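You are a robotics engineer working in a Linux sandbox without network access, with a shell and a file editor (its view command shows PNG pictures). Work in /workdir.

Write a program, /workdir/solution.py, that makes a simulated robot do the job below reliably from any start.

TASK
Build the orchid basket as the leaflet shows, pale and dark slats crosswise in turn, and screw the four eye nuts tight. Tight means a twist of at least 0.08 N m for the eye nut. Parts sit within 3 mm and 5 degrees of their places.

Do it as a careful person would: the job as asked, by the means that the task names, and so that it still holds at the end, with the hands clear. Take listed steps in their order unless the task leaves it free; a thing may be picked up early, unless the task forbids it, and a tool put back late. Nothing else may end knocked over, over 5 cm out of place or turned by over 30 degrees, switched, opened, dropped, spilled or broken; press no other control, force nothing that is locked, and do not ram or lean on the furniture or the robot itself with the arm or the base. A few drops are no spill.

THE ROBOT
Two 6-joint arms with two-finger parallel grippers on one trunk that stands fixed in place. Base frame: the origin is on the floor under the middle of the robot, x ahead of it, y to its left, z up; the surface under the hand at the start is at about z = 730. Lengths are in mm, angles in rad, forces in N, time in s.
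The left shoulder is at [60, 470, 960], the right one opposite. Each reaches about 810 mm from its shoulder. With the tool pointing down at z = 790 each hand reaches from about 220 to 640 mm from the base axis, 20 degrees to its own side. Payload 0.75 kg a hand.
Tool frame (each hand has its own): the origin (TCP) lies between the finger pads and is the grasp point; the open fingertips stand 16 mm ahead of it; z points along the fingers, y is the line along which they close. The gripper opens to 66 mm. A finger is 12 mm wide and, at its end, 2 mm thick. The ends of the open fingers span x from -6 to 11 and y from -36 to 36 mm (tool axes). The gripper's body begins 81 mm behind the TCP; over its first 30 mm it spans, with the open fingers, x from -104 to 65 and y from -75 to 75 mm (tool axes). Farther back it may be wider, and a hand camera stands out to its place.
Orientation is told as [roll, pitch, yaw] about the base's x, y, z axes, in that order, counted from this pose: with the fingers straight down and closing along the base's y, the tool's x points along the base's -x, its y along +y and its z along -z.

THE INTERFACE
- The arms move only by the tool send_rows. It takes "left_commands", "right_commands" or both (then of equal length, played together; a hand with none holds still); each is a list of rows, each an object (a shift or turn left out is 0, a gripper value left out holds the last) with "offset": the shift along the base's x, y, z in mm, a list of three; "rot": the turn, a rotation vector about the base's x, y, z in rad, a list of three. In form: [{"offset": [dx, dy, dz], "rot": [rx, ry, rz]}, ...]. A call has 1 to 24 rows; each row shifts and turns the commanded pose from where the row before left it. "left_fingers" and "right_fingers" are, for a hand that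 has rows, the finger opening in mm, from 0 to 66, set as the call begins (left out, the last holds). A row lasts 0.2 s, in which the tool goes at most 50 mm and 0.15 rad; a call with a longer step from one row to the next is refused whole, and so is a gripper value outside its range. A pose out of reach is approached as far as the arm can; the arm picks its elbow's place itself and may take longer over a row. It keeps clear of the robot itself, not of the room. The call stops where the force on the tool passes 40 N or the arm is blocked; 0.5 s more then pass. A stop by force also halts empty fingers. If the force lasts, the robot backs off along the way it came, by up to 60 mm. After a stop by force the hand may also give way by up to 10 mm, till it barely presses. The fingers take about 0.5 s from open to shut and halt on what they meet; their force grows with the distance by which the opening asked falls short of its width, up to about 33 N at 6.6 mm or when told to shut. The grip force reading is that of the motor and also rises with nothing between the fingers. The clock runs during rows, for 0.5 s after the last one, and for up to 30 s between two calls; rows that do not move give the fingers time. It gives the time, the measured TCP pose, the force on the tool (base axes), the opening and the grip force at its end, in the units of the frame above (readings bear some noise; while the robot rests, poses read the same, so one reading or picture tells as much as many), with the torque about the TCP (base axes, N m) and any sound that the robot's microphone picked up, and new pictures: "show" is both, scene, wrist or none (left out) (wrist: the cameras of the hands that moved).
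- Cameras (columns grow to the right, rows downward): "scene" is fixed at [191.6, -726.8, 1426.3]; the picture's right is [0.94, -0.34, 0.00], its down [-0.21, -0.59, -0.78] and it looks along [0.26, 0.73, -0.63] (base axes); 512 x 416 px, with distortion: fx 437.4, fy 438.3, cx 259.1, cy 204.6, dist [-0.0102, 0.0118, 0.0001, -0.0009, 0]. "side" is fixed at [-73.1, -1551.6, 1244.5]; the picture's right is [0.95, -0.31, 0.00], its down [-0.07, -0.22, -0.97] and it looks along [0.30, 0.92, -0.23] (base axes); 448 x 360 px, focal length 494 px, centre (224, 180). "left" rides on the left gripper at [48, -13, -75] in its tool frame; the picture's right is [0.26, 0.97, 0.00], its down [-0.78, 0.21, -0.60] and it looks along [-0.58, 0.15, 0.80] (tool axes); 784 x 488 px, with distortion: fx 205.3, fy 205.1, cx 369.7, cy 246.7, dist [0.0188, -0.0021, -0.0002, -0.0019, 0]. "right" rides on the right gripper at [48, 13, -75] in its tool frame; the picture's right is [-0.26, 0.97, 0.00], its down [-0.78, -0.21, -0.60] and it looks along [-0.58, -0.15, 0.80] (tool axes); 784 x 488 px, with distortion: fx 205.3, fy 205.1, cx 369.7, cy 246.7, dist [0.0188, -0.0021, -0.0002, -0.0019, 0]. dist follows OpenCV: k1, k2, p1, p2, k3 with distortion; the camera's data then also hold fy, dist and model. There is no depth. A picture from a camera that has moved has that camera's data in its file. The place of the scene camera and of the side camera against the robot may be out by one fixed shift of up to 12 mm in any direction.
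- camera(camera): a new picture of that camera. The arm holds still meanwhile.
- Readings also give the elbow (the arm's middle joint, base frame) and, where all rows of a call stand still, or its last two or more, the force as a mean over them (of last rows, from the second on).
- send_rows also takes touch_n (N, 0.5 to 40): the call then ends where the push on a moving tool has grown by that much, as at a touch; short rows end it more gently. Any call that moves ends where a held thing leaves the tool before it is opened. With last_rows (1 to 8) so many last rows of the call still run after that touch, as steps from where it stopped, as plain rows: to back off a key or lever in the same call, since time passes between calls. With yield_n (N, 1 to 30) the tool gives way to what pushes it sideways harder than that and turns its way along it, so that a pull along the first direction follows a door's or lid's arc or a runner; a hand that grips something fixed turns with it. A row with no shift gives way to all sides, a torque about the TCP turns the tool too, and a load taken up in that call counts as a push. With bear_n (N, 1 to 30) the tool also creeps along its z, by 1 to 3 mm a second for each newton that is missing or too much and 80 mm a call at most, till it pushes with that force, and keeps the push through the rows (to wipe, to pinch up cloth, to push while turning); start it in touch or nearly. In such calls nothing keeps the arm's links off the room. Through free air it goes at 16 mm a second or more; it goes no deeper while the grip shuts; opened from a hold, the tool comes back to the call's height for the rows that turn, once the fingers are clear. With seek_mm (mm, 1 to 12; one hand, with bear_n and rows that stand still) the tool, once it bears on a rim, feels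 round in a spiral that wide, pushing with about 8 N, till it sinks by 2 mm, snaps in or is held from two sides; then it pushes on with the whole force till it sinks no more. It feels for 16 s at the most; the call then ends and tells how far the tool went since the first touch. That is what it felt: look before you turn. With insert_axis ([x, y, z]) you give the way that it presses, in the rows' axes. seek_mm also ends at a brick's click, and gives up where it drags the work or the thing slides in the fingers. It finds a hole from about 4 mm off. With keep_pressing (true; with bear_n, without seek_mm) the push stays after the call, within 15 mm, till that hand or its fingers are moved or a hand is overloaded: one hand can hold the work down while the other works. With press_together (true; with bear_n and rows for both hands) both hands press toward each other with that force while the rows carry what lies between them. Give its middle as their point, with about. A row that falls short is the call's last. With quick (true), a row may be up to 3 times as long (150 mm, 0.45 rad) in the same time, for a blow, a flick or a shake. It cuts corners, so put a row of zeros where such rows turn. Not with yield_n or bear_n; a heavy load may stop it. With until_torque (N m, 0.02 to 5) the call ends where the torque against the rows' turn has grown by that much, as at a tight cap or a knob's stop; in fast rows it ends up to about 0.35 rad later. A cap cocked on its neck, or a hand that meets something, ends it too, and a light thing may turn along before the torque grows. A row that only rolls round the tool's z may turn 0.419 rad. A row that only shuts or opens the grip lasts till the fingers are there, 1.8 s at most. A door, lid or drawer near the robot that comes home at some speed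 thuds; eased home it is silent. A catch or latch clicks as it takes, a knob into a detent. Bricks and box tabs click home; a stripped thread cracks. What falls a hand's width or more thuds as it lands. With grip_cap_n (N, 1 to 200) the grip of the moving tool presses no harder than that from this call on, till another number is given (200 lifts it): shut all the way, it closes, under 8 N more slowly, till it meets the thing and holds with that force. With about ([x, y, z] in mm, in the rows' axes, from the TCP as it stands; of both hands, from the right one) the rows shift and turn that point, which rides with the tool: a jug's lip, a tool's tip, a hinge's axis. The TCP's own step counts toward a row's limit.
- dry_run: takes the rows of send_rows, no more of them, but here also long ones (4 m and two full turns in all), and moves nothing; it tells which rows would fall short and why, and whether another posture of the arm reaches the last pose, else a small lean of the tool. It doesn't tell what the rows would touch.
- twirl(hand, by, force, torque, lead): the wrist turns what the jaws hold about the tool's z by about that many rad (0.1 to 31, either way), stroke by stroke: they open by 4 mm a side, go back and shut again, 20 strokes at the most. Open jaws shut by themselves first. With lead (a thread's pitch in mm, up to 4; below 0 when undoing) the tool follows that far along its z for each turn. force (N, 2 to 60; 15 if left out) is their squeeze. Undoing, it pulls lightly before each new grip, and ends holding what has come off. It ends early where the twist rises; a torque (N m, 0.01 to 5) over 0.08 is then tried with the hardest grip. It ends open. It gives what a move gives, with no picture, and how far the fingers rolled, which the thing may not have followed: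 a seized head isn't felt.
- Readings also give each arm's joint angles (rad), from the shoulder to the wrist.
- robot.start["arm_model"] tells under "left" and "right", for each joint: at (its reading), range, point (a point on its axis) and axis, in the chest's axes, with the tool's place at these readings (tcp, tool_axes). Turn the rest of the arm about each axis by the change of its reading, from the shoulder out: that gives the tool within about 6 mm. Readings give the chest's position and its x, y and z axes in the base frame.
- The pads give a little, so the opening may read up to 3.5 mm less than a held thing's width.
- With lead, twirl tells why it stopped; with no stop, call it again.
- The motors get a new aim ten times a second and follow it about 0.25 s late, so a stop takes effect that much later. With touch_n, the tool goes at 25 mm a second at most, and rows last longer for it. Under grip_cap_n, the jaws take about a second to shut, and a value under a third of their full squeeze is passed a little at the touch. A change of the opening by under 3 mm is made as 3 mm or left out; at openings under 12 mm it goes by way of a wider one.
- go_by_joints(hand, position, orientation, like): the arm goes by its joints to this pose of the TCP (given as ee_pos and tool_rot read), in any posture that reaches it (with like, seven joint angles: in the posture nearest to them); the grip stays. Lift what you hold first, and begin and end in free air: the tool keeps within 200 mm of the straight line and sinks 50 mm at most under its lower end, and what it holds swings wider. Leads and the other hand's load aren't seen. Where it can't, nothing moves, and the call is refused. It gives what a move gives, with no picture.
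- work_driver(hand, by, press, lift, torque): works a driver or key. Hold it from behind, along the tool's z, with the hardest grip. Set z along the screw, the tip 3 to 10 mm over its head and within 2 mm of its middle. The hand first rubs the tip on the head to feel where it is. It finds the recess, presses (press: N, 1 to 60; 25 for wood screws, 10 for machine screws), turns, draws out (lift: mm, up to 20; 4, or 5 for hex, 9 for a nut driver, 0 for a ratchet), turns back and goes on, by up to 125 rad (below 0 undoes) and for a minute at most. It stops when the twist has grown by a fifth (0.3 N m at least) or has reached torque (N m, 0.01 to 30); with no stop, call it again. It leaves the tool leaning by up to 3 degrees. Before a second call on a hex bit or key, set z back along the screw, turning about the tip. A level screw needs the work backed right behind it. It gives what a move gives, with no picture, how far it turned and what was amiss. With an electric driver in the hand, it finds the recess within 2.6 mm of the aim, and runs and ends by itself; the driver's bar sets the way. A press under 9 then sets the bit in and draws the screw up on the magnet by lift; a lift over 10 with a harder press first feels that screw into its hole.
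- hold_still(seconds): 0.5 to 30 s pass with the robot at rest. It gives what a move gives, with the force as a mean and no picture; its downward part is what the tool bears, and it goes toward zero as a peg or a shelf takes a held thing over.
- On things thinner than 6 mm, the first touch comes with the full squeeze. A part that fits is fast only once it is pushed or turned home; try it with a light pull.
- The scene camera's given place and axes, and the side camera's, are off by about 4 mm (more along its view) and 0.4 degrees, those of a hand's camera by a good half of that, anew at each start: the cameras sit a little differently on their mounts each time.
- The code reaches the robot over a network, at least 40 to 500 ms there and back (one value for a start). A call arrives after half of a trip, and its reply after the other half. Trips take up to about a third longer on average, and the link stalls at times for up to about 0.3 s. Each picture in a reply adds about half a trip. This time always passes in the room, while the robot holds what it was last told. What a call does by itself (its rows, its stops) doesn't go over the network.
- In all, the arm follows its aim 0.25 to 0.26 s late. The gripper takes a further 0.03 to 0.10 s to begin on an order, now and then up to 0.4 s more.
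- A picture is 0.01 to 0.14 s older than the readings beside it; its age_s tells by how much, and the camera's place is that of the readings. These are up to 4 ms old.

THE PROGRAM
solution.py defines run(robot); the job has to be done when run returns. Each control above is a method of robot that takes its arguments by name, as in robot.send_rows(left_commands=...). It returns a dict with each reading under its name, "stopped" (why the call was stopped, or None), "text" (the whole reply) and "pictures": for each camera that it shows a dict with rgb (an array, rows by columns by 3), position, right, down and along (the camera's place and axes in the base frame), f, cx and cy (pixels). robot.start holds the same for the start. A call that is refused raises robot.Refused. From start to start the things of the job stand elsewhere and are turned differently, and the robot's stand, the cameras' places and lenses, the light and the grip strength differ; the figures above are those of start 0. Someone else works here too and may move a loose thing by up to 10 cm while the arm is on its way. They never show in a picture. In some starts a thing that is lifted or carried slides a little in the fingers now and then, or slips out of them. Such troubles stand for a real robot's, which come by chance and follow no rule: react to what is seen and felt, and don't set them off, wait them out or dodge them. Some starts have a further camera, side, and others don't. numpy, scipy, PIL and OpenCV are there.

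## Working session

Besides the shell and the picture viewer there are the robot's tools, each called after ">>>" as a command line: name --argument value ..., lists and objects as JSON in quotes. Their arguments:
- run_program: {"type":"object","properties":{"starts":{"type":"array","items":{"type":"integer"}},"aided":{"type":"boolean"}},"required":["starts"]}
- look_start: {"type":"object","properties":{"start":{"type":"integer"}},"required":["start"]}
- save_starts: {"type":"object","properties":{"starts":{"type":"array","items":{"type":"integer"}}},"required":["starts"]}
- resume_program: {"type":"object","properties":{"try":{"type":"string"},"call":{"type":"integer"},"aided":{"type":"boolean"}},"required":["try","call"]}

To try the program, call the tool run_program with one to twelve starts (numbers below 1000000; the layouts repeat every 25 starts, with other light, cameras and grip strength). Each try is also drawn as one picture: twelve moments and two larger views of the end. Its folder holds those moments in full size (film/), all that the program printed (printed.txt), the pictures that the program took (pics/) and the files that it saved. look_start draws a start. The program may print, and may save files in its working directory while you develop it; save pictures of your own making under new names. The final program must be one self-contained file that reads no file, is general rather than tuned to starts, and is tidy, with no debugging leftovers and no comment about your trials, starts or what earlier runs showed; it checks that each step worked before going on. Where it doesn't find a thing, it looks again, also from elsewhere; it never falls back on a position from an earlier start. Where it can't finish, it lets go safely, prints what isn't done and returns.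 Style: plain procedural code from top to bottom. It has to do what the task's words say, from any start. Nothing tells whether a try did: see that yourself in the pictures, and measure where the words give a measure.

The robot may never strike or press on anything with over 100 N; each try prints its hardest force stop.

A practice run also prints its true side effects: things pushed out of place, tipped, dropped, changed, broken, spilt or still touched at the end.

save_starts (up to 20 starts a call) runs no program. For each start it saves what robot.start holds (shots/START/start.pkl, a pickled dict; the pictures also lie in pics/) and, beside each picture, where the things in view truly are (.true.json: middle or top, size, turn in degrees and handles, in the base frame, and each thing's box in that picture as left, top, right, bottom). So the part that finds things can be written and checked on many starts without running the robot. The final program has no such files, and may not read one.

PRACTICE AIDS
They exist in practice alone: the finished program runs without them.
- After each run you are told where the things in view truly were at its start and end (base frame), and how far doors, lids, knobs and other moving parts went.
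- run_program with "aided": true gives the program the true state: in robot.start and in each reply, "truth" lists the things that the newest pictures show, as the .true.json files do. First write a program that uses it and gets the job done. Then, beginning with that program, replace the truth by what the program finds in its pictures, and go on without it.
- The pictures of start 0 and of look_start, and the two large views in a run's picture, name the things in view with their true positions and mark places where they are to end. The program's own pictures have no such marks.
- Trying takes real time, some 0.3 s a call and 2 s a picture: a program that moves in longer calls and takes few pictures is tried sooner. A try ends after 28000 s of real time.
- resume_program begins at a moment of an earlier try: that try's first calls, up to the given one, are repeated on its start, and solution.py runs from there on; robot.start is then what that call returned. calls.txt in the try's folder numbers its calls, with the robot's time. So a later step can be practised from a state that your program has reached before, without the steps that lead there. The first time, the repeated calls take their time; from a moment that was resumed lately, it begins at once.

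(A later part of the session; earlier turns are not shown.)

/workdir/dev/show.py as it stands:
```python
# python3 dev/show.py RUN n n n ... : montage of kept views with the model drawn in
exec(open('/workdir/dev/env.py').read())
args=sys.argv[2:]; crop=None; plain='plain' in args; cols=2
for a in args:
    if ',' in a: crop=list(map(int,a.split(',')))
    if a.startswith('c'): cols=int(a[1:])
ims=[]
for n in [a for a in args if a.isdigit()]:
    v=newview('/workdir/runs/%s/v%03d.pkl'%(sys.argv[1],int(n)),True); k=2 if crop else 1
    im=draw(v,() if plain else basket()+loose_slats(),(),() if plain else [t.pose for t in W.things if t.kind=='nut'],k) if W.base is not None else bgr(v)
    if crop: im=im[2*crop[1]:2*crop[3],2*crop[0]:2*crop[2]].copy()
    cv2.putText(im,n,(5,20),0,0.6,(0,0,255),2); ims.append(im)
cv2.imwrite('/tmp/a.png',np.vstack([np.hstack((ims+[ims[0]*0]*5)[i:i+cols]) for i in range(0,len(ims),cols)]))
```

```bash
cd /workdir; python3 dev/show.py 020_start40 161 162 163 c2; cp /tmp/a.png /tmp/b.png; sed -n 1025,1100p runs/020_start40/log.txt | cut -c1-200 | grep -v "go right"
```

```text
rod 1 0.0
rod 2 0.4661837605253031
rod 3 0.8438675198263793
nut [376.08 252.16 739.01] [-0.  0.  1.] 0.9 0.3160662
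nut [422.94 270.9  738.98] [ 0. -0.  1.] 0.8 0.29542488
nut [547.   452.   749.22] [ 0.97  0.   -0.24] 0.0 0.18368386
nut [589.43 -43.75 749.47] [ 0.94 -0.21 -0.27] 0.78 0.43569082
== tighten 2
  go left [355.35 345.68 925.3 ] [-0.37 -0.02  2.07 -0.07  1.13 -0.44] [-0.71 -2.17 -3.65]
[v178 call 734 t=1461 cpu=71]
sight base [434.13 409.51 739.34] [-0.09 -0.04  0.43  0.33  2.21 -1.64] 0.74
nut on 2 [-0.01 -0.01 -4.5 ] [0. 0. 1.] -1.68 0.0 turned 0.0
TROUBLE a nut is not on its rod 734
  go left [354.81 343.45 961.57] [-0.38 -0.07  1.99 -0.07  1.26 -0.45] [ 0.44 -0.05  1.6 ]
  go left [270. 440. 980.] [-0.12 -0.46  2.29 -0.07  1.34 -0.15] [-1.14  0.67  2.79]
[v179 call 740 t=1474 cpu=71]
[v180 call 741 t=1479 cpu=71]
[v181 call 742 t=1482 cpu=71]
[v182 call 744 t=1489 cpu=71]
[v183 call 746 t=1498 cpu=71]
[v184 call 747 t=1503 cpu=71]
[v185 call 748 t=1506 cpu=72]
  go left [300. 110. 990.] [-0.92  0.29  1.42 -0.15  1.52 -1.04] [-1.29  0.73 -0.09]
[v186 call 750 t=1513 cpu=72]
  go left [400.  60. 960.] [-0.85  0.53  1.15 -0.07  1.35  0.02] [0.81 0.07 0.41]
[v187 call 751 t=1518 cpu=72]
  go left [480. 170. 960.] [-0.64  0.38  1.41  0.05  1.11 -0.41] [ 0.12 -0.44  1.34]
[v188 call 752 t=1521 cpu=72]
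  go left [400. 260. 970.] [-0.48  0.14  1.7  -0.17  1.3   1.22] [-0.61  1.14  1.9 ]
[v189 call 754 t=1528 cpu=72]
  go left [420. 330. 920.] [-0.19  0.19  1.84 -0.4   1.19 -1.38] [ 0.15  0.03 -1.62]
[v190 call 756 t=1537 cpu=72]
  go left [490. 400. 930.] [-0.18  0.19  1.8   0.05  0.97 -0.48] [ 1.29 -0.17 -2.73]
[v191 call 757 t=1542 cpu=72]
  go left [330. 420. 960.] [-0.16 -0.22  2.15 -0.07  1.24 -0.19] [-1.93  1.42  1.89]
[v192 call 758 t=1545 cpu=72]
  go left [270. 440. 980.] [-0.12 -0.46  2.29 -0.07  1.34 -0.15] [-2.02  0.34  0.3 ]
basket [np.float64(0.83), np.float64(0.49)]
rod 0 0.0
rod 1 0.0
rod 2 0.0
rod 3 0.8418424517263009
nut [376.12 252.32 739.03] [-0.  0.  1.] 0.9 0.31770527
nut [423.11 271.02 738.88] [ 0. -0.  1.] 0.8 0.2953209
nut [545.   452.   749.22] [ 0.97  0.   -0.24] 0.0 0.20009167
nut [589.5  -44.23 749.43] [ 0.94 -0.19 -0.26] 0.79 0.43852073
== tighten 3
  go left [498.59 330.87 925.02] [-0.28  0.4   1.46 -0.07  1.31 -0.44] [ 1.53 -0.13  1.06]
[v193 call 760 t=1562 cpu=83]
sight base [433.89 409.48 738.59] [ 0.06 -0.27 -0.29 -0.71  3.61 -0.19] 0.83
nut on 3 [ 0.9   0.18 -1.55] [-0.   -0.01  1.  ] 0.17 0.88 turned 5.3
stroke 0 [ 1.79  0.35 40.33] -0.49
  settle [ 0.22 -0.17  0.  ] [-0.98  2.29 -4.11  1.7   4.21 -0.3 ]
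 turn 8.45 z -4.21 (array([-0.5, -1.1,  5.5]), array([-0.06, -0.43,  0.03]), 5.2, 33.4) True
stroke 1 [-2.03 -3.42 -1.85] -0.44
  settle [-0.16 -0.97  0.7 ] [-3.82 -0.38 -2.    4.33  2.55 -1.48]
  settle [0.3  0.2  1.25] [ 1.21 -1.11 -2.73 -1.48  3.59 -1.52]
(array([ 1.3, -0.9,  4.9]), array([ 0.13,  0.3 , -0.03]), 0.0, 23.8)
TROUBLE the fingers have missed a nut 771
  go left [498.37 330.22 923.38] [-0.28  0.41  1.47 -0.07  1.31 -0.44] [0.42 0.37 0.4 ]
  go left [270. 440. 980.] [-0.12 -0.46  2.29 -0.07  1.34 -0.15] [ 4.37 -0.26  1.29]
[v194 call 777 t=1594 cpu=84]
[v195 call 778 t=1599 cpu=84]
[v196 call 779 t=1602 cpu=84]
```

View /tmp/b.png

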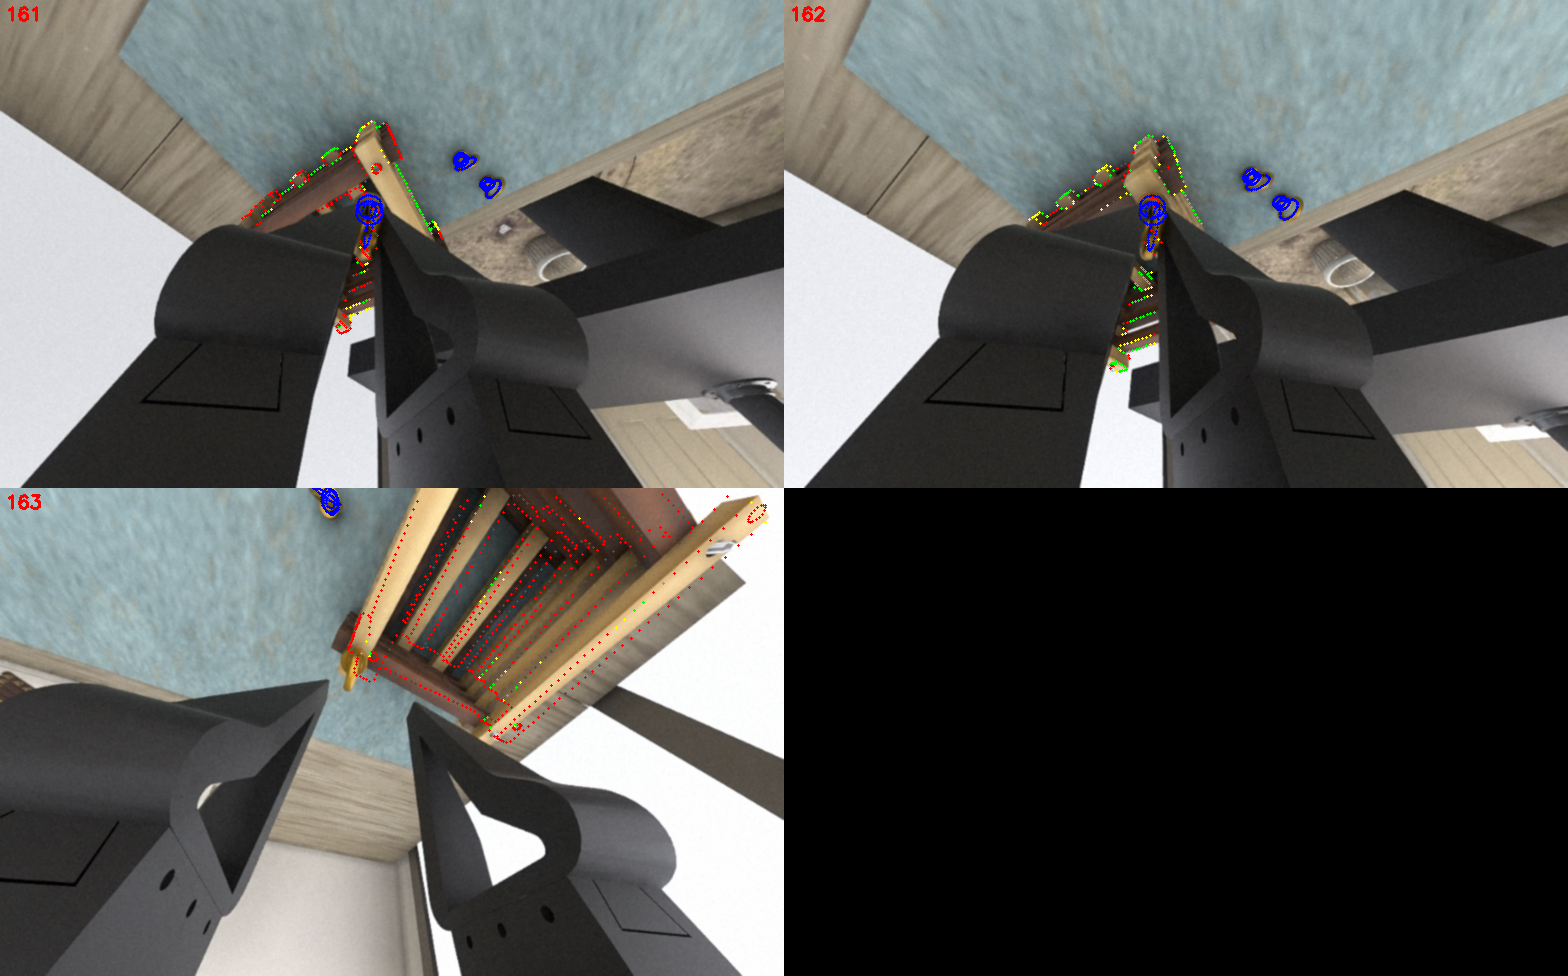

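```bash
cd /workdir; sed -n 1100,1420p runs/020_start40/log.txt | grep -E "sight|nut on|stroke|turn |TROUBLE|STOP|^\(array|== |settle" | cut -c1-170 | head -90
```

```text
== tighten 3
sight base [451.33 399.68 738.34] [-0.27 -0.49 -0.47  0.21  0.87 -1.19] 0.79
nut on 3 [ 1.15 -0.66 -1.81] [0.01 0.   1.  ] -0.85 0.91 turned 8.5
stroke 0 [-1.51 -5.08 39.54] 0.54
  settle [0.49 1.35 0.44] [ 3.9  -2.83  3.22 -2.34 -4.22  1.53]
  settle [-0.19 -0.45 -1.1 ] [-1.08  3.9  -2.88  0.13  3.04  0.21]
(array([ 3.5, -0.2,  9. ]), array([ 0.03,  0.27, -0.01]), 8.5, 32.9)
TROUBLE the fingers have missed a nut 802
== tighten 3
sight base [451.33 399.37 738.48] [-0.07 -0.45 -0.34  0.61  1.12 -1.67] 0.81
nut on 3 [ 1.13 -0.59 -2.19] [0.01 0.   1.  ] -0.85 0.91 turned 8.5
stroke 0 [-0.43 -0.38 38.38] 0.53
  settle [-0.51 -0.54 -0.64] [-1.42  0.17  1.74  0.28 -1.52  0.36]
  settle [-0.15  0.54 -0.45] [ 0.56 -0.29  2.13  1.35 -1.71  3.98]
(array([-2.4,  0.9,  6.7]), array([ 0.12,  0.05, -0.06]), 8.5, 32.6)
TROUBLE the fingers have missed a nut 833
== tighten 3
sight base [451.3  399.25 738.47] [-0.05 -0.62 -0.34 -0.63  0.87 -0.87] 0.83
nut on 3 [ 0.93 -0.69 -1.88] [0.01 0.   1.  ] -0.85 0.91 turned 8.5
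stroke 0 [ 0.74 -3.78 39.61] 0.53
  settle [-0.19  0.02  0.05] [-1.74 -0.17  0.08  4.24  0.91 -7.77]
 turn 10.63 z -4.31 (array([-4.3,  1.4,  2.6]), array([ 0.  , -0.04,  0.02]), 5.2, 32.9) True
stroke 1 [-1.74  0.52 -4.42] -0.44
  settle [-0.18 -0.06 -0.18] [-0.67  3.84 -6.09  1.37  8.34 -1.89]
 turn 13.75 z -4.55 (array([ 1.9, -0.3,  8.6]), array([0.06, 0.05, 0.02]), 5.2, 33.0) True
stroke 2 [-1.6  -0.52 -3.75] -0.44
  settle [-0.04  0.26 -0.16] [ 0.39  2.02 -2.99  0.26  4.36 -2.25]
 turn 16.88 z -4.81 (array([ 6.9, -3.2,  8.5]), array([ 0.11,  0.19, -0.02]), 5.2, 32.6) True
stroke 3 [-0.55  0.28 -3.82] -0.43
  settle [-0.33 -0.09 -0.51] [-2.25  1.82 -1.41  4.85  2.77 -7.12]
STOP 880 stopped in row 1 (left hand): the force on the tool passed its limit at 40 N (the readings are from after the stop); the commanded pose is now the measured one
(array([ 3.1, -0.7, -0.2]), array([ 0.06,  0.02, -0.02]), 15.2, 0.3)
TROUBLE the fingers have missed a nut 880
== tighten 3
sight base [454.95 401.99 738.86] [ 0.03 -0.53 -0.05 -0.15  0.04 -1.77] 0.86
nut on 3 [ 0.81 -0.72 -2.74] [-0.01 -0.    1.  ] 0.16 0.9 turned 16.9
stroke 0 [-3.29 -1.76 41.4 ] -0.48
  settle [-0.01  0.06 -0.14] [-0.6   2.95 -4.67  1.94  6.03 -4.22]
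 turn 20.07 z -5.48 (array([ 0.8, -0.9,  4.8]), array([0.09, 0.01, 0.  ]), 5.5, 32.8) True
stroke 1 [-1.32  0.51 -4.01] -0.43
  settle [-0.36  0.04 -0.19] [-2.09  2.68 -3.96  5.06  6.83 -6.93]
 turn 23.19 z -6.12 (array([-2.7,  0.2,  2.8]), array([-0.07, -0.1 ,  0.01]), 5.2, 33.5) True
stroke 2 [-0.84 -0.28 -3.63] -0.43
  settle [ 0.26  0.13 -0.43] [-0.84  3.26 -4.24  3.41  3.95 -0.02]
 turn 26.3 z -6.47 (array([-12.5,   4.5,   1.5]), array([-0.1 , -0.51,  0.05]), 5.2, 32.7) True
stroke 3 [-1.27  0.16 -4.18] -0.43
  settle [ 0.22  0.64 -0.49] [ 0.14  2.49 -2.54  3.28  2.9   2.12]
  settle [-0.04 -0.11  0.25] [ 1.37 -3.06  4.28 -4.35 -5.36 -2.96]
 turn 29.42 z -6.91 (array([-8. ,  1.4,  0.5]), array([-0.05, -0.35,  0.05]), 5.2, 33.2) True
sight base [454.69 402.2  739.  ] [ -0.17  -0.29   0.14  -1.07   0.52 -10.75] 0.8
nut on 3 [-0.11 -0.97 -3.97] [-0.  0.  1.] 0.17 0.88 turned 29.4
stroke 4 [-0.17 -0.04 -3.48] -0.49
  settle [ 0.32 -0.01  0.07] [ 0.69  0.86 -1.68 -1.33  0.91 -0.6 ]
 turn 32.6 z -7.15 (array([-0.4,  0.3,  3. ]), array([-0.07,  0.07,  0.04]), 5.2, 33.0) True
stroke 5 [-1.29 -1.3  -3.64] -0.44
  settle [-0.48 -0.01  0.22] [ 1.99 -2.59  3.68 -5.75 -2.44  0.52]
 turn 35.73 z -7.35 (array([-2.1,  0.8,  3.2]), array([0.01, 0.09, 0.  ]), 5.5, 32.8) True
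stroke 6 [-1.01 -1.23 -2.75] -0.44
  settle [-0.33 -0.51  0.65] [-0.41 -1.3  -0.09 -2.05  1.43 -4.17]
  settle [ 0.25 -0.44 -0.46] [-1.48  3.34 -4.25  2.09  3.15  2.43]
 turn 36.08 z -7.99 (array([-5. ,  2.2,  3.9]), array([-0.07, -0.49,  0.05]), 5.2, 33.2) True
 turn 36.42 z -8.17 (array([ 1.6, -1.5,  7.5]), array([ 0.11, -0.02,  0.05]), 5.2, 32.9) True
 turn 36.77 z -8.2 (array([ 2.1, -0.2,  7.9]), array([ 0.01, -0.11,  0.02]), 5.2, 33.5) True
 turn 37.12 z -8.2 (array([-1.4,  0.5,  5.5]), array([ 0.06, -0.26,  0.01]), 5.2, 32.9) True
 turn 37.47 z -8.3 (array([-4.7,  1.5,  5.3]), array([ 0.  , -0.4 ,  0.03]), 5.2, 33.1) True
 turn 37.83 z -8.3 (array([-8. ,  2.6,  3.8]), array([ 0.01, -0.42,  0.02]), 5.2, 32.9) True
 turn 38.18 z -8.3 (array([-5.9,  1.6,  5.8]), array([-0.01, -0.44,  0.05]), 5.2, 33.3) True
 turn 38.53 z -8.3 (array([-5.7,  1.5,  3.7]), array([ 0.  , -0.48,  0.06]), 5.2, 33.5) True
 turn 38.87 z -8.41 (array([ 2. , -1.8,  5. ]), array([ 0.06, -0.14,  0.03]), 5.2, 32.7) True
sight base [457.11 398.25 739.25] [  3.61   2.9    0.25   1.21  -0.17 -18.87] 0.81
nut on 3 [ 0.04 -0.83 -5.08] [-0. -0.  1.] 0.19 0.87 turned 38.9
stroke 7 [-1.51  4.95 -3.63] -0.52
  settle [-0.11  0.37 -0.05] [-0.39  0.86 -1.53  2.65  2.84 -0.53]
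 turn 39.21 z -8.18 (array([-7.8,  2.1,  5.3]), array([ 0.05, -0.41,  0.06]), 5.2, 33.2) True
 turn 39.56 z -8.27 (array([0.2, 0.3, 6.5]), array([ 0.01, -0.16,  0.01]), 5.2, 33.1) True
 turn 39.91 z -8.35 (array([-1.1,  0.6,  7. ]), array([-0.07, -0.23,  0.06]), 5.2, 32.9) True
 turn 40.26 z -8.54 (array([ 4.4, -0.3,  8.2]), array([-0.08,  0.11,  0.03]), 5.2, 32.6) True
 turn 40.61 z -8.54 (array([-9. ,  4.1,  0.8]), array([-0.3 , -0.46,  0.07]), 5.2, 33.1) True
 turn 40.97 z -8.56 (array([-5.3,  2. ,  3.5]), array([-0.12, -0.34,  0.02]), 5.2, 33.0) True
 turn 41.31 z -8.66 (array([2.8, 0.4, 4.7]), array([-0.02,  0.14,  0.01]), 5.2, 32.9) True
 turn 41.66 z -8.69 (array([-3.5,  1.7,  3.4]), array([-0.03, -0.22,  0.03]), 5.2, 33.0) True
 turn 42.01 z -8.76 (array([0.6, 0.6, 5.4]), array([ 0.06,  0.08, -0.01]), 5.2, 32.8) True
 turn 42.1 z -8.77 (array([-0.3,  0.2,  5.8]), array([ 0.1 ,  0.12, -0.01]), 5.2, 33.6) True
sight base [456.95 398.48 738.88] [-0.21 -0.19 -0.37 -1.88  1.45  1.2 ] 0.82
nut on 3 [-0.13 -0.39 -5.18] [-0.  0.  1.] 0.14 0.87 turned 42.1
stroke 8 [-2.02  0.47 -3.69] -0.47
  settle [ 0.45  0.07 -0.2 ] [ 1.23  3.71 -5.73 -2.02  5.24  3.97]
 turn 42.43 z -8.27 (array([-1.2,  1. ,  5.5]), array([-0.1 , -0.2 ,  0.09]), 5.2, 33.1) True
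 turn 42.79 z -8.36 (array([-0.6,  1.7,  5.4]), array([-0.13, -0.11,  0.05]), 5.2, 32.6) True
 turn 43.14 z -8.36 (array([-8.5,  3.7,  2.1]), array([-0.21, -0.31,  0.04]), 5.2, 33.2) True
```

```bash
cd /workdir; sed -n '688,712p;760,772p;874,882p' runs/020_start40/calls.txt | tr '\n' ';'; echo; ls runs/020_start40 | grep -v pkl; ls runs/020_start40/pics | head -5;  cat runs/020_start40/printed.txt | head; for s in 40 42 43 44 46 48 49 50 51; do echo -n "$s: "; grep "^ turn" runs/020_start$s/log.txt | sed 's/.*z [-0-9.]* (array(\[//; s/\].*//' | tr -d ',' | awk '{r=sqrt($1*$1+$2*$2); s+=r*r; if(r>m)m=r; n++} END{print n, sqrt(s/n), m}'; done
```

```text
688 1318.2 s go_by_joints;689 1319.3 s go_by_joints;690 1320.5 s go_by_joints;691 1320.8 s camera;692 1322.5 s go_by_joints;693 1323.6 s send_rows;694 1325.5 s send_rows;695 1331.1 s send_rows;696 1335.4 s send_rows;697 1336.9 s go_by_joints;698 1338.0 s go_by_joints;699 1339.1 s go_by_joints;700 1340.2 s go_by_joints;701 1341.3 s go_by_joints;702 1342.5 s go_by_joints;703 1343.5 s go_by_joints;704 1343.9 s camera;705 1349.5 s send_rows;706 1351.0 s send_rows;707 1352.0 s go_by_joints;708 1353.9 s send_rows;709 1359.6 s send_rows;710 1363.1 s send_rows;711 1364.8 s go_by_joints;712 1365.8 s go_by_joints;760 1561.9 s send_rows;761 1563.6 s go_by_joints;762 1564.7 s go_by_joints;763 1566.2 s send_rows;764 1569.7 s send_rows;765 1571.1 s send_rows;766 1574.3 s send_rows;767 1575.4 s go_by_joints;768 1576.6 s go_by_joints;769 1577.7 s go_by_joints;770 1578.8 s go_by_joints;771 1580.3 s send_rows;772 1581.3 s go_by_joints;874 1936.8 s send_rows;875 1940.3 s send_rows;876 1941.8 s send_rows;877 1944.8 s send_rows;878 1946.0 s go_by_joints;879 1947.1 s go_by_joints;880 1948.3 s send_rows;881 1949.4 s go_by_joints;882 1950.8 s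 send_rows;
calls.txt
film
film.png
log.txt
pics
printed.txt
solution.py
000_left.json
000_left.png
000_right.json
000_right.png
000_scene.json
Not done 16 {3: np.float64(48.84999999999995), 1: np.float64(47.095999999999975), 0: np.float64(11.524000000000001)} [3, 1]
40: 105 5.00015 13.2853
42: 206 3.82098 10.9275
43: 153 2.972 8.42912
44: 166 5.44015 13.4852
46: 53 3.59764 8.17068
48: 153 2.83692 6.9527
49: 206 3.41306 9.41488
50: 204 2.95909 6.98713
51: 206 3.29389 8.5703
```

```bash
cd /workdir; for s in 42 43 44 48 49 50 51; do echo "== $s"; awk '/== tighten/{n=1; printf "\n rod %s:",$3} /== (pick|start)/{n=0} n&&/^sight base/{gsub(/[\[\]]/," "); printf " (%.1f %.1f %d)", $6,$7,$11} n&&/TROUBLE/{printf " TROUBLE"; n=0}' runs/020_start$s/log.txt; echo; done;  sed -n 1985,2012p runs/020_start50/log.txt | cut -c1-170; sed -n 1000,1018p runs/020_start50/log.txt | cut -c1-170
```

```text
== 42

 rod 3: (-0.1 1.1 -3) (-1.0 -0.4 4) (-0.6 -0.4 -5) (-0.2 -0.0 -3) (0.2 -0.0 -3) (-0.1 -0.4 0) (0.4 0.1 1) (0.7 3.6 -10) TROUBLE
 rod 3: (-0.4 -0.2 0) (-3.8 4.7 -58)
 rod 1: (-0.8 0.9 -5) (0.8 -0.7 0) (-0.1 -0.0 0) (0.4 -0.1 -2) (-0.1 0.1 -2) (0.1 0.0 -2) (0.3 -0.4 0) (0.0 0.4 -1)
 rod 0: (-0.6 0.7 0) (0.6 0.3 0) (0.5 0.1 2) (0.2 -0.1 2) (0.7 0.5 1) (0.5 0.5 3) (1.4 0.7 -1)
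 rod 2: (-0.2 1.1 7) (0.2 -0.3 -1) (0.0 -0.1 -3) (0.0 -0.3 -1) (-0.1 0.1 -1) (0.2 -0.0 0) (0.5 -0.5 0) (-0.5 1.5 -4)
== 43

 rod 3: (-0.7 0.1 3) (0.0 0.7 -2) (-0.4 -0.3 4) (-1.0 0.3 0) (-1.0 -0.1 10) (-0.5 -0.2 2) (-0.7 0.3 8) (-0.3 1.1 2)
 rod 1: (-1.1 0.4 -2) (-0.9 0.3 3) (-0.8 0.3 4) (-0.5 0.6 0) (-0.6 0.8 -6) (-0.3 0.1 -2) (-0.2 0.5 -5) (-1.1 0.2 -10)
 rod 2: (1.9 -1.0 -5) (-1.1 0.7 0) (-0.8 0.8 -1) (-0.8 0.4 -1) (-1.0 0.8 0) (-1.3 1.1 -4) (-0.8 0.6 0) (0.7 1.1 6)
 rod 0: (-0.4 1.3 -9) TROUBLE
== 44

 rod 3: (0.8 0.4 -3) (-0.5 -0.4 -3) (-0.1 -0.2 -7) (-0.1 0.8 -16) (-0.1 -0.1 -4) (0.1 -0.5 -5) (0.1 -0.9 -8) (0.0 0.7 -2)
 rod 1: (9.7 -1.4 -53) (0.4 0.0 1) (0.8 1.0 11) (1.5 0.1 -8) (8.3 -0.2 -75) (-0.1 -0.2 5) (0.3 -0.4 2) (8.5 -13.6 61) TROUBLE
 rod 0: (-0.1 0.1 -1) (0.3 -0.1 1)
 rod 2: (-0.4 0.2 3) (-1.5 4.6 56) TROUBLE
 rod 1: (-0.1 0.2 1) (-7.3 -7.6 -103)
 rod 2: (0.6 -1.0 -1) (-0.0 -0.1 0) (-0.6 0.0 -2) (2.5 -2.4 -2) (0.0 -0.5 0) (0.1 -0.2 0) (-0.2 -0.0 -1) (0.4 -0.1 0)
== 48

 rod 3: (0.3 0.1 0) (-0.4 -0.5 0) (0.4 0.9 4) (0.2 0.4 3) (-0.3 -0.5 -2) (0.6 0.7 0) (0.4 0.2 3) (-2.6 3.1 -40)
 rod 1: (-0.5 0.5 -7) (-0.2 0.1 -1) (-0.3 0.0 4) (0.1 -0.1 -1) (0.1 0.1 0) (0.0 -0.2 1) (-0.1 0.1 0) (0.3 0.8 -8)
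 rod 2: (-0.0 0.7 8) (-0.3 0.1 -2) (-0.3 0.2 -5) (0.0 0.5 -1) (-0.2 -0.0 0) (-0.1 0.1 0) (0.0 0.4 -2) (-0.2 -0.1 -1)
== 49

 rod 3: (0.4 -0.2 -3) (0.3 -0.3 -7) (-0.1 0.1 -9) (0.1 0.3 -4) (0.5 0.2 0) (0.1 -0.4 -1) (0.2 -0.0 1) (-0.2 0.2 -3)
 rod 1: (-0.0 0.8 -5) (0.3 -0.4 -1) (0.4 -0.8 1) (1.5 -0.3 -6) (-0.4 -0.7 0) (0.3 -0.1 3) (0.2 -0.2 0) (-5.4 -6.1 -84)
 rod 2: (0.5 -0.1 2) (-0.1 -0.3 8) (0.3 -0.1 0) (0.3 -0.5 2) (0.4 -0.2 2) (0.6 -0.2 0) (0.1 -0.4 0) (0.1 0.7 -10)
 rod 0: (0.3 0.6 0) (0.6 -0.0 4) (0.9 0.6 2) (0.2 -0.2 0) (0.5 0.0 0) (0.1 0.3 1) (0.5 0.1 2) (0.7 0.1 -1)
== 50

 rod 3: (-0.2 0.3 -1) TROUBLE
 rod 3: (-0.3 0.5 0) (-0.3 -0.6 0) (-0.1 -0.2 4) (0.1 0.0 1) (-0.1 0.1 -2) (-0.3 -0.2 0) (-0.0 -0.4 3) (-0.5 0.8 -1)
 rod 1: (-1.0 1.1 -7) (-0.2 0.1 2) (-0.1 0.3 0) TROUBLE
 rod 1: (0.0 0.4 0) (0.1 0.0 0) (0.2 -0.1 1) (0.1 -0.7 2) (0.1 -0.6 2) TROUBLE
 rod 1: (0.0 0.2 0) (0.3 0.6 -1)
 rod 2: (-0.4 -0.3 0) (-0.7 -0.6 -4) (-0.9 -0.7 -5) (-0.7 -0.1 -14) (-1.1 -0.3 -8) (-0.3 -0.3 -2) (-0.1 -0.3 -3) (0.7 0.4 -5)
 rod 0: (0.1 0.7 3) TROUBLE
 rod 0: (0.2 0.1 -2) (-0.4 -0.3 1) (-0.3 -0.8 0) (-0.5 -0.7 7) (-0.5 -0.6 5) (0.1 -0.4 -2) (-0.3 -1.2 -28)
== 51

 rod 3: (1.1 1.1 -16) (-1.6 -0.1 -16) (-0.5 -0.8 -3) (0.2 -0.9 -6) (-0.2 -0.8 -6) (0.2 -0.4 -2) (0.5 -0.0 -1) (-8.6 9.8 -142)
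 rod 1: (-0.8 0.5 -7) (0.1 -0.3 2) (0.3 -1.0 3) (0.1 -0.3 3) (0.9 -1.4 4) (0.2 -0.9 2) (0.9 -1.6 4) (-0.5 -0.2 3)
 rod 0: (0.7 1.2 0) (-0.3 -0.4 1) TROUBLE
 rod 0: (0.2 0.3 2) (-0.0 -0.6 1) (0.2 -0.6 4) (0.3 -0.7 9) (0.6 -0.3 5) (0.6 -0.6 11) (0.3 0.6 0)
 rod 2: (-0.4 0.2 6) (0.5 -0.8 -7) (0.1 -0.5 -7) (0.1 -0.5 -5) (0.4 -0.4 -4) (0.1 -0.5 -6) (0.5 -0.8 -9) (-1.0 0.3 -3)
  settle [-0.21 -0.13 -0.03] [ 0.9  -0.77  0.81 -1.84 -0.26  6.28]
lag 0.18732041308851421 [0.4 0.4 8.5]
[v347 call 1588 t=2950 cpu=189]
held nut [-2.28  0.45  0.01  6.58 63.4   3.52] 0.79 (array([0.4, 0.4, 8.5]), array([-0.02,  0.32,  0.02]), 5.5, 22.6)
sight base [351.38 369.29 739.12] [-0.32 -0.84 -0.17  0.14 -0.71  3.29] 0.59
nut gap [-0.69  1.56 -2.83] [ 0.05 -0.04  1.  ]
 turn 5.28 z -3.31 (array([-0.5,  1.5,  6. ]), array([-0.06,  0.12,  0.03]), 5.5, 23.4) True
  go left [281.66 443.58 925.07] [-0.11 -0.35  2.39 -0.03  1.09  2.69] [-0.61 -1.49  0.87]
== tighten 0
  go left [281.66 443.58 925.07] [-0.11 -0.35  2.39 -0.03  1.09 -0.44] [ 2.2  -1.18  4.36]
[v348 call 1594 t=2967 cpu=189]
sight base [352.04 369.16 737.76] [ 0.1   0.67 -1.36  0.83 -1.88  3.19] 0.74
nut on 0 [ 0.53  0.36 -1.14] [0.   0.01 1.  ] 0.51 0.93 turned 5.3
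stroke 0 [ 1.87 -1.07 44.59] -0.61
  settle [0.13 0.12 0.23] [-0.61 -3.56  2.39  1.54 -3.73 -1.86]
 turn 8.58 z -4.04 (array([-5.5,  0.9,  4.6]), array([-0.03, -0.16,  0.02]), 5.7, 22.6) True
stroke 1 [-1.08 -0.21 -1.55] -0.43
  settle [ 0.01  0.31 -0.06] [ 1.2  -0.25  0.5   0.21 -0.7   5.15]
 turn 11.69 z -4.32 (array([-6. ,  1.7, 10. ]), array([0.07, 0.13, 0.01]), 5.5, 23.2) True
stroke 2 [-2.28 -0.71 -1.76] -0.44
  settle [-0.3   0.09 -0.27] [-0.7  -3.74  4.59  1.26 -5.84 -2.24]
 turn 14.82 z -4.96 (array([ 0. , -2.2,  1.8]), array([ 0.07, -0.11, -0.04]), 5.2, 22.4) True
stroke 3 [-2.08  0.2  -2.35] -0.44
  settle [-0.21 -0.31 -0.18] [-0.02 -1.25  1.91 -2.1  -2.32  0.44]
(array([ 0.8, -0.4,  2.3]), array([0.03, 0.11, 0.01]), 26.5, 23.2)
TROUBLE the fingers have missed a nut 1615
  go left [281.59 443.36 922.55] [-0.11 -0.34  2.4  -0.03  1.08 -0.43] [0.91 0.41 1.88]
  go left [270. 440. 980.] [-0.13 -0.46  2.29 -0.03  1.32 -0.14] [1.09 0.87 2.35]
  settle [-0.31  0.18 -1.67] [ 1.43  4.07 -0.04 -2.66 -0.07  0.96]
  settle [ 0.13  0.32 -1.37] [ 2.38  4.64 -2.05 -3.02  1.29 -1.28]
lag 1.5614064711051014 [ 2.6 -0.7 12.6]
[v170 call 707 t=1158 cpu=71]
held nut [ -0.79   0.17   0.54  14.93  14.3  -43.48] 0.91 (array([ 2.6, -0.7, 12.6]), array([0.04, 0.26, 0.  ]), 5.2, 23.4)
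sight base [363.32 367.97 739.1 ] [ 0.19  0.02  0.74 -1.02 -0.06  0.31] 0.76
nut gap [ 0.68  0.29 -2.04] [-0.01 -0.02  1.  ]
 turn 5.28 z -2.21 (array([-3.7,  2.8,  7.8]), array([ 0.1 ,  0.16, -0.02]), 5.5, 22.8) True
  go left [435.4  295.76 924.93] [-0.43  0.25  1.7  -0.03  1.19  2.69] [-0.04  0.27  0.47]
== tighten 3
  go left [435.4  295.76 924.93] [-0.43  0.25  1.7  -0.03  1.19 -0.44] [ 1.15 -0.82  6.13]
[v171 call 713 t=1177 cpu=72]
sight base [363.64 368.15 738.2 ] [-0.18  0.32 -0.9   0.24  0.37 -1.11] 0.75
nut on 3 [ 0.76  0.54 -3.13] [-0.01 -0.01  1.  ] 0.12 0.88 turned 5.3
stroke 0 [ 0.95 -0.88 45.71] -0.56
  settle [ 0.36  0.2  -1.26] [ 0.62  4.27 -1.93  0.48  0.46 -2.11]
(array([-1.6,  1.5,  5.2]), array([-0.06, -0.21,  0.01]), 8.8, 22.7)
TROUBLE the fingers have missed a nut 716
  go left [435.66 295.72 922.38] [-0.43  0.26  1.69 -0.03  1.19 -0.56] [ 0.28 -0.17  1.38]
```

```bash
cd /workdir; for s in 40 42 43 44 46 48 50 51; do echo -n "$s: "; grep "^basket" runs/020_start$s/log.txt | sed 's/np.float64//g; s/basket//; s/[()]//g' | tr '\n' ' '; echo; done; for s in 50 51 42 44; do grep -B3 -E "TROUBLE a nut is not on" runs/020_start$s/log.txt | cut -c1-150; done; grep -B2 -E "TROUBLE a part is not where" runs/020_start4[24]/log.txt | cut -c1-170 | tail -12
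```

```text
40:  [0.98, 0.52, 0.59, 0.46]  [0.82, 0.5]  [0.83, 0.49]  [0.83, 0.51, 0.12]  [0.83, 0.52, 0.12]  [0.83, 0.52, 0.1]  [0.82, 0.52]  [0.46, 0.44, 0.11, 0.21]  [0.48, 0.76, 0.45, 0.13]  [0.51, 0.79, 0.42]  [0.52]  [0.52]  [0.51] 
42:  [0.95, 0.51, 0.54, 0.55]  [0.94, 0.51, 0.53, 0.55]  [0.74, 0.19, 0.24]  [0.8, 0.51, 0.09, 0.13]  [0.16, 0.8, 0.06, 0.12]  [0.8, 0.44]  [0.79, 0.42, 0.2, 0.12]  [0.76, 0.4, 0.19, 0.17]  [0.38, 0.77, 0.2, 0.12]  [0.39, 0.76, 0.1, 0.08]  [0.41, 0.76, 0.4, 0.06]  [0.4, 0.77, 0.4, 0.09] 
43:  [0.95, 0.46, 0.58, 0.43]  [0.89, 0.23, 0.22, 0.19]  [0.89, 0.2, 0.2, 0.22]  [0.9, 0.2, 0.14, 0.21]  [0.9, 0.21, 0.22, 0.18]  [0.89, 0.2, 0.22, 0.18]  [0.15, 0.78, 0.18, 0.09]  [0.21, 0.77, 0.09, 0.09]  [0.78, 0.46]  []  [0.74]  []  []  []  []  [0.73] 
44:  [0.96, 0.51, 0.5, 0.49]  [0.38, 0.74]  [0.48, 0.83] 
46:  [0.97, 0.5, 0.55, 0.51]  [0.97, 0.5, 0.39, 0.54]  [0.75, 0.48, 0.2, 0.14]  [0.77, 0.51, 0.23, 0.15]  [0.74, 0.48, 0.13, 0.21]  [0.72, 0.47, 0.11, 0.19]  [0.72, 0.48, 0.13, 0.21]  [0.71, 0.47, 0.39, 0.13]  [0.7, 0.46, 0.36, 0.12]  [0.72, 0.46, 0.12, 0.2]  [0.72, 0.48, 0.13, 0.22] 
48:  [0.94, 0.51, 0.4, 0.52]  [0.86, 0.27, 0.34, 0.25]  [0.7, 0.38, 0.23, 0.12]  [0.67, 0.44, 0.22]  [0.73, 0.23]  [0.77, 0.37]  [0.67, 0.4, 0.42]  [0.67, 0.4, 0.45]  [0.69, 0.39, 0.46]  [0.66, 0.39, 0.42]  [0.68, 0.39, 0.43]  [0.67, 0.39, 0.41]  [0.69, 0.4, 0.44] 
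50:  [0.96, 0.53, 0.5, 0.5]  [0.16, 0.67, 0.13, 0.09]  [0.69, 0.42, 0.39, 0.2]  [0.66, 0.42, 0.2, 0.14]  [0.68, 0.42, 0.22, 0.16]  [0.72, 0.4, 0.42, 0.21]  [0.69, 0.39, 0.41, 0.21]  [0.68, 0.41, 0.21, 0.13]  [0.37, 0.61, 0.38]  [0.37, 0.61, 0.4, 0.4]  [0.61, 0.36, 0.4, 0.4]  [0.37, 0.6, 0.4]  [0.37, 0.62, 0.4, 0.41]  [0.37, 0.62, 0.4, 0.4] 
51:  [0.96, 0.48, 0.38, 0.57]  [0.96, 0.48, 0.4, 0.56]  [0.94, 0.27, 0.37, 0.26]  [0.79, 0.53, 0.64, 0.36]  [0.13, 0.8]  [0.39, 0.75]  [0.4, 0.76]  [0.4, 0.75]  [0.38, 0.75]  [0.47, 0.72] 
[v276 call 1200 t=2159 cpu=143]
sight base [355.78 366.36 738.78] [-0.07  0.27 -0.11 -0.22 -0.27  0.51] 0.67
nut on 1 [-0.01 -0.   -4.5 ] [0. 0. 1.] -1.56 0.0 turned 30.5
TROUBLE a nut is not on its rod 1200
--
[v295 call 1295 t=2379 cpu=157]
sight base [354.26 365.88 739.14] [ 0.06 -0.6   0.23  0.07 -0.19  2.21] 0.58
nut on 1 [-0.01 -0.   -4.5 ] [0. 0. 1.] -1.56 0.0 turned 46.4
TROUBLE a nut is not on its rod 1295
[v340 call 1429 t=3065 cpu=184]
sight base [417.75 418.2  738.25] [-0.34 -0.36  0.82  0.09  4.72  1.16] 0.79
nut on 0 [-0.01  0.   -4.5 ] [ 0. -0.  1.] -1.73 0.0 turned 17.9
TROUBLE a nut is not on its rod 1429
--
runs/020_start42/log.txt-[v253 call 1060 t=2016 cpu=129]
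runs/020_start42/log.txt-sight base [320.37 276.26 738.53] [  0.65   3.64  -0.75  -0.86   3.93 -10.84] 0.12
runs/020_start42/log.txt:TROUBLE a part is not where it was 1060
--
runs/020_start44/log.txt-[v178 call 963 t=1663 cpu=67]
runs/020_start44/log.txt-sight base [353.65 190.71 738.98] [  8.48 -13.56  -0.01  -1.23   1.69  61.19] 0.14
runs/020_start44/log.txt:TROUBLE a part is not where it was 963
--
runs/020_start44/log.txt-[v196 call 1013 t=1795 cpu=82]
runs/020_start44/log.txt-sight base [441.86 362.18 738.74] [-1.48  4.58  0.02 -0.18 -0.68 56.39] 0.03
runs/020_start44/log.txt:TROUBLE a part is not where it was 1013
```

```bash
cd /workdir; cat src/p2_cal.py; sed -n 1960,2045p runs/020_start48/log.txt | grep -vE "go right|^\[v" | tail -32 | cut -c1-170
```

```text
# ---------------------------------------------------------------- pictures

def make_view(hand, picture, joints):
    image = cv2.GaussianBlur(picture['rgb'].astype(np.float32), (0, 0), 0.6)
    log = np.log(cv2.GaussianBlur(image, (0, 0), 0.6) + 4)
    red, yellow = log[..., 0] - log[..., 1], log[..., 1] - log[..., 2]
    bluish = (red[:200] < -0.06) & (yellow[:200] < 0.13) & (image[:200, :, 1] > 75)
    if bluish.sum() > 15000:
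        W.cast[hand] = np.median(red[:200][bluish]) + 0.15, np.median(yellow[:200][bluish]) + 0.05
    red, yellow = red - W.cast[hand][0], yellow - W.cast[hand][1]
    black = (image.max(2) < 120) & (np.abs(red) < 0.09) & (np.abs(yellow) < 0.14)
    black = cv2.morphologyEx(black.astype(np.uint8), cv2.MORPH_OPEN, np.ones((5, 5), np.uint8))
    black[:165] = 0
    labels = cv2.connectedComponents(black)[1]
    fingers = np.isin(labels, labels[-8][labels[-8] > 0]).astype(np.uint8)
    u, _, vt = np.linalg.svd(np.array([picture['right'], picture['down'], picture['along']], float).T)
    told = shift(*picture['position'])
    told[:3, :3] = u @ vt
    view = SimpleNamespace(
        hand=hand, image=image, red=red, yellow=yellow, told=told, joints=joints,
        free=1. - cv2.dilate(fingers, np.ones((9, 9), np.uint8)).astype(np.float32),
        K=np.array([[picture['f'], 0, picture['cx']], [0, picture.get('fy', picture['f']), picture['cy']], [0, 0, 1]]),
        dist=np.array(picture.get('dist', np.zeros(5)), float))
    view.pose = camera_pose(view, W.errors[hand])
    return view


def camera_pose(view, errors):
    return correction(view.hand, view.joints, errors) @ view.told @ shift(*errors[9:12]) @ rot(*errors[12:15])


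def project(view, points):
    p = apply(inv(view.pose), points)
    depth = np.maximum(p[..., 2], 1e-3)
    x, y = p[..., 0] / depth, p[..., 1] / depth
    k1, k2, p1, p2, k3 = view.dist
    r = np.minimum(x * x + y * y, 7)
    gain = 1 + r * (k1 + r * (k2 + r * k3))
    u = view.K[0, 0] * (x * gain + 2 * p1 * x * y + p2 * (r + 2 * x * x)) + view.K[0, 2]
    v = view.K[1, 1] * (y * gain + p1 * (r + 2 * y * y) + 2 * p2 * x * y) + view.K[1, 2]
    return np.clip(np.stack([u, v], -1), -9e3, 9e3)


def sample(image, pixels):
    """The image's values at these pixels, zero outside it."""
    flat = pixels.astype(np.float32).reshape(len(pixels), -1, 2)
    return cv2.remap(image, flat[..., 0], flat[..., 1], cv2.INTER_LINEAR).reshape(pixels.shape[:-1] + image.shape[2:])


MAP_CORNER, MAP_SIZE = np.array([120., -560]), (620, 1240)


def map_points(z, cell=1.):
    x, y = np.meshgrid(np.arange(0, MAP_SIZE[0], cell), np.arange(0, MAP_SIZE[1], cell), indexing='ij')
    return np.stack([x + MAP_CORNER[0], y + MAP_CORNER[1], np.full(x.shape, z)], -1)


def slant(view, points):
    """Tangent of the angle between the plumb line and the camera's ray to each point."""
    ray = points - view.pose[:3, 3]
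    return norm(ray[..., :2]) / -ray[..., 2]


def is_mat(view):
    return ((view.red < -0.07) & (view.red + view.yellow < -0.1) & (view.yellow > -0.22)).astype(np.float32)


# ---------------------------------------------------------------- calibration

def mat_texture(view, cell, margin):
    """The mat as seen from above, and where it is bare for this margin around."""
    points = map_points(MAT_Z, cell)
    pixels = project(view, points)
    seen = (sample(view.free, pixels) > 0.99) & (slant(view, points) < 1.3)
    if margin:
        bare = cv2.morphologyEx(sample(is_mat(view), pixels), cv2.MORPH_CLOSE, np.ones((3, 3), np.uint8)) > 0.5
        seen &= cv2.erode(bare.astype(np.uint8), np.ones((margin, margin), np.uint8)) > 0
    grey = np.log(sample(view.image, pixels).sum(2) + 10)
    weight = seen.astype(np.float32)
    fine, coarse = (cv2.GaussianBlur(grey * weight, (0, 0), s) / (cv2.GaussianBlur(weight, (0, 0), s) + 1e-4)
                    for s in (1., 7.))
    return (fine - coarse) * weight, weight


def match_textures(first, second, half, reach):
    """Pairs of map cells that show the same patch."""
    (a, seen_a), (b, seen_b) = first, second
    both = cv2.blur(seen_a * seen_b, (2 * half + 1,) * 2)
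    wide, pairs = half + reach, []
    for i in range(wide, a.shape[0] - wide, half):
        for j in range(wide, a.shape[1] - wide, half):
            if both[i, j] < 0.85:
                continue
            score = cv2.matchTemplate(b[i - wide:i + wide + 1, j - wide:j + wide + 1],
                                      a[i - half:i + half + 1, j - half:j + half + 1], cv2.TM_CCORR_NORMED)
            _, best, _, (n, m) = cv2.minMaxLoc(score)
            if best > 0.55 and 0 < m < 2 * reach and 0 < n < 2 * reach:
                peak = [0.5 * (s[0] - s[2]) / (s[0] - 2 * s[1] + s[2] - 1e-9)
                        for s in (score[m - 1:m + 2, n], score[m, n - 1:n + 2])]
                pairs.append([[i, j], [i + m - reach + peak[0], j + n - reach + peak[1]]])
    return np.array(pairs, float).reshape(-1, 2, 2)


def calibrate(views):
    """Fits both arms' errors so that all views show the mat in the same place; gives the misfit."""
    spread = np.tile([0.012] * 3 + [0.05] * 3 + [5.] * 3 + [2.5] * 3 + [0.005] * 3, 2)
    for cell, half, reach, margin, mixed in ((2, 14, 22, 0, False), (2, 10, 8, 3, False), (2, 12, 14, 3, True),
                                             (1, 14, 4, 9, True)):
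        textures = [mat_texture(view, cell, margin) for view in views]
        owners, rays = [], []
        for i, first in enumerate(views):
            for j, second in enumerate(views[:i]):
                if mixed or first.hand == second.hand:
                    pairs = match_textures(textures[i], textures[j], half, reach)
                    points = np.dstack([pairs * cell + MAP_CORNER, np.full((len(pairs), 2), MAT_Z)])
                    rays.append(np.stack([apply(inv(first.pose), points[:, 0]), apply(inv(second.pose), points[:, 1])], 1))
                    owners += [(i, j)] * len(pairs)
        if len(owners) < 60:
            return np.inf
        rays, owners = np.concatenate(rays), np.array(owners)

        def misfit(x, scale):
            errors = dict(zip(HANDS, (x * spread).reshape(2, -1)))
            poses = np.array([camera_pose(view, errors[view.hand]) for view in views])[owners]
            ways, eyes = np.einsum('nkij,nkj->nki', poses[..., :3, :3], rays), poses[..., :3, 3]
            spots = eyes[..., :2] + ways[..., :2] * (MAT_Z - eyes[..., 2:]) / ways[..., 2:]
            gaps = (spots[:, 0] - spots[:, 1]).ravel() / scale
            return np.r_[np.sign(gaps) * np.sqrt(np.log1p(gaps ** 2)), x]

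        x = np.concatenate([W.errors[hand] for hand in HANDS]) / spread
        for scale in (cell * reach / 4, cell * reach / 10):
            x = least_squares(misfit, x, args=(scale,), max_nfev=15).x
        W.errors = dict(zip(HANDS, (x * spread).reshape(2, -1)))
        for view in views:
            view.pose = camera_pose(view, W.errors[view.hand])
        left = np.median(np.abs(misfit(x, 1.)[:-30]))
        print('cal', len(rays), left)  #D
    return left
STOP 1578 stopped in row 7 (left hand): the torque grew by the amount asked; the commanded pose is now the measured one
 turn 46.46 z -7.48 (array([-0.1,  0.1,  4.2]), array([ 0.01, -0.11, -0.08]), 5.1, 32.8) False
 turn 46.58 z -7.37 (array([-1.6,  1.1, -3.6]), array([-0.28, -0.35,  0.2 ]), 5.3, 33.5) True
  go left [252.01 305.26 924.18] [-0.72 -0.24  2.29  0.02  1.05 -0.12] [0.9  0.66 0.65]
sight base [337.48 360.67 737.96] [-0.2  -0.12 -0.21 -0.86  1.84 -1.99] 0.7
nut on 2 [-0.37 -0.5  -6.96] [-0.01  0.    1.  ] -0.43 0.88 turned 46.6
plan work nut [378.07 194.39] [380.88 191.55]
== pick left nut [378.07 194.39 739.12] lean 0 [-3.02 -0.04 27.87]
  go left [380.05 192.21 817.  ] [-0.73  0.46  1.78  0.02  0.87  0.12] [-0.74 -1.13 -0.32]
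sight nut [378.46 194.03 738.99] [-0.53 -0.02 -0.13  5.69 -1.91 81.73] 0.91
TROUBLE a part lies otherwise than it did 1583
  go left [379.11 191.28 856.69] [-0.73  0.39  1.74  0.02  0.99  0.12] [-0.68 -0.13  1.42]
  go left [270. 440. 980.] [-0.15 -0.46  2.28  0.02  1.29 -0.09] [ 1.5  -1.46  0.89]
  go left [300. 110. 990.] [-0.95  0.3   1.41 -0.07  1.46 -0.99] [-0.42 -0.12 -1.27]
  go left [400.  60. 960.] [-0.89  0.53  1.14  0.02  1.29  0.07] [ 0.95  0.45 -0.95]
  go left [480. 170. 960.] [-0.67  0.38  1.41  0.14  1.04 -0.36] [0.74 0.43 0.54]
  go left [400. 260. 970.] [-0.52  0.14  1.69 -0.08  1.24  1.27] [-0.27  0.56  0.22]
  go left [420. 330. 920.] [-0.23  0.19  1.84 -0.31  1.12 -1.33] [ 2.38 -0.47 -4.05]
  go left [490. 400. 930.] [-0.22  0.18  1.8   0.14  0.9  -0.42] [ 3.84 -1.24 -2.55]
  go left [330. 420. 960.] [-0.19 -0.22  2.15  0.02  1.18 -0.14] [1.95 0.08 2.07]
  go left [270. 440. 980.] [-0.15 -0.46  2.28  0.02  1.29 -0.09] [ 2.8  -0.66  1.43]
basket [np.float64(0.67), np.float64(0.4), np.float64(0.42)]
rod 0 0.0
nut [148.73 289.24 749.26] [-0.92  0.31 -0.24] 0.33 0.20969298
nut [378.31 193.83 738.86] [-0.01 -0.    1.  ] 0.83 0.3478642
nut [383.   470.   749.22] [ 0.97  0.   -0.24] 0.0 0.13817775
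== pick left nut [378.31 193.83 738.86] lean 0.0 [ 0.  0. 31.]
  go left [378.15 193.69 819.86] [-0.73  0.45  1.79  0.03  0.88  0.15] [ 1.6  -1.65 -3.33]
sight nut [378.54 194.06 738.99] [  0.02  -0.33   0.12   6.61   0.78 127.06] 0.91
TROUBLE a part lies otherwise than it did 1609
  go left [379.99 192.04 856.63] [-0.73  0.38  1.74  0.04  0.98  0.15] [-0.39 -0.11  2.02]
  go left [270. 440. 980.] [-0.15 -0.46  2.28  0.02  1.29 -0.09] [ 1.78 -0.71  0.77]
```

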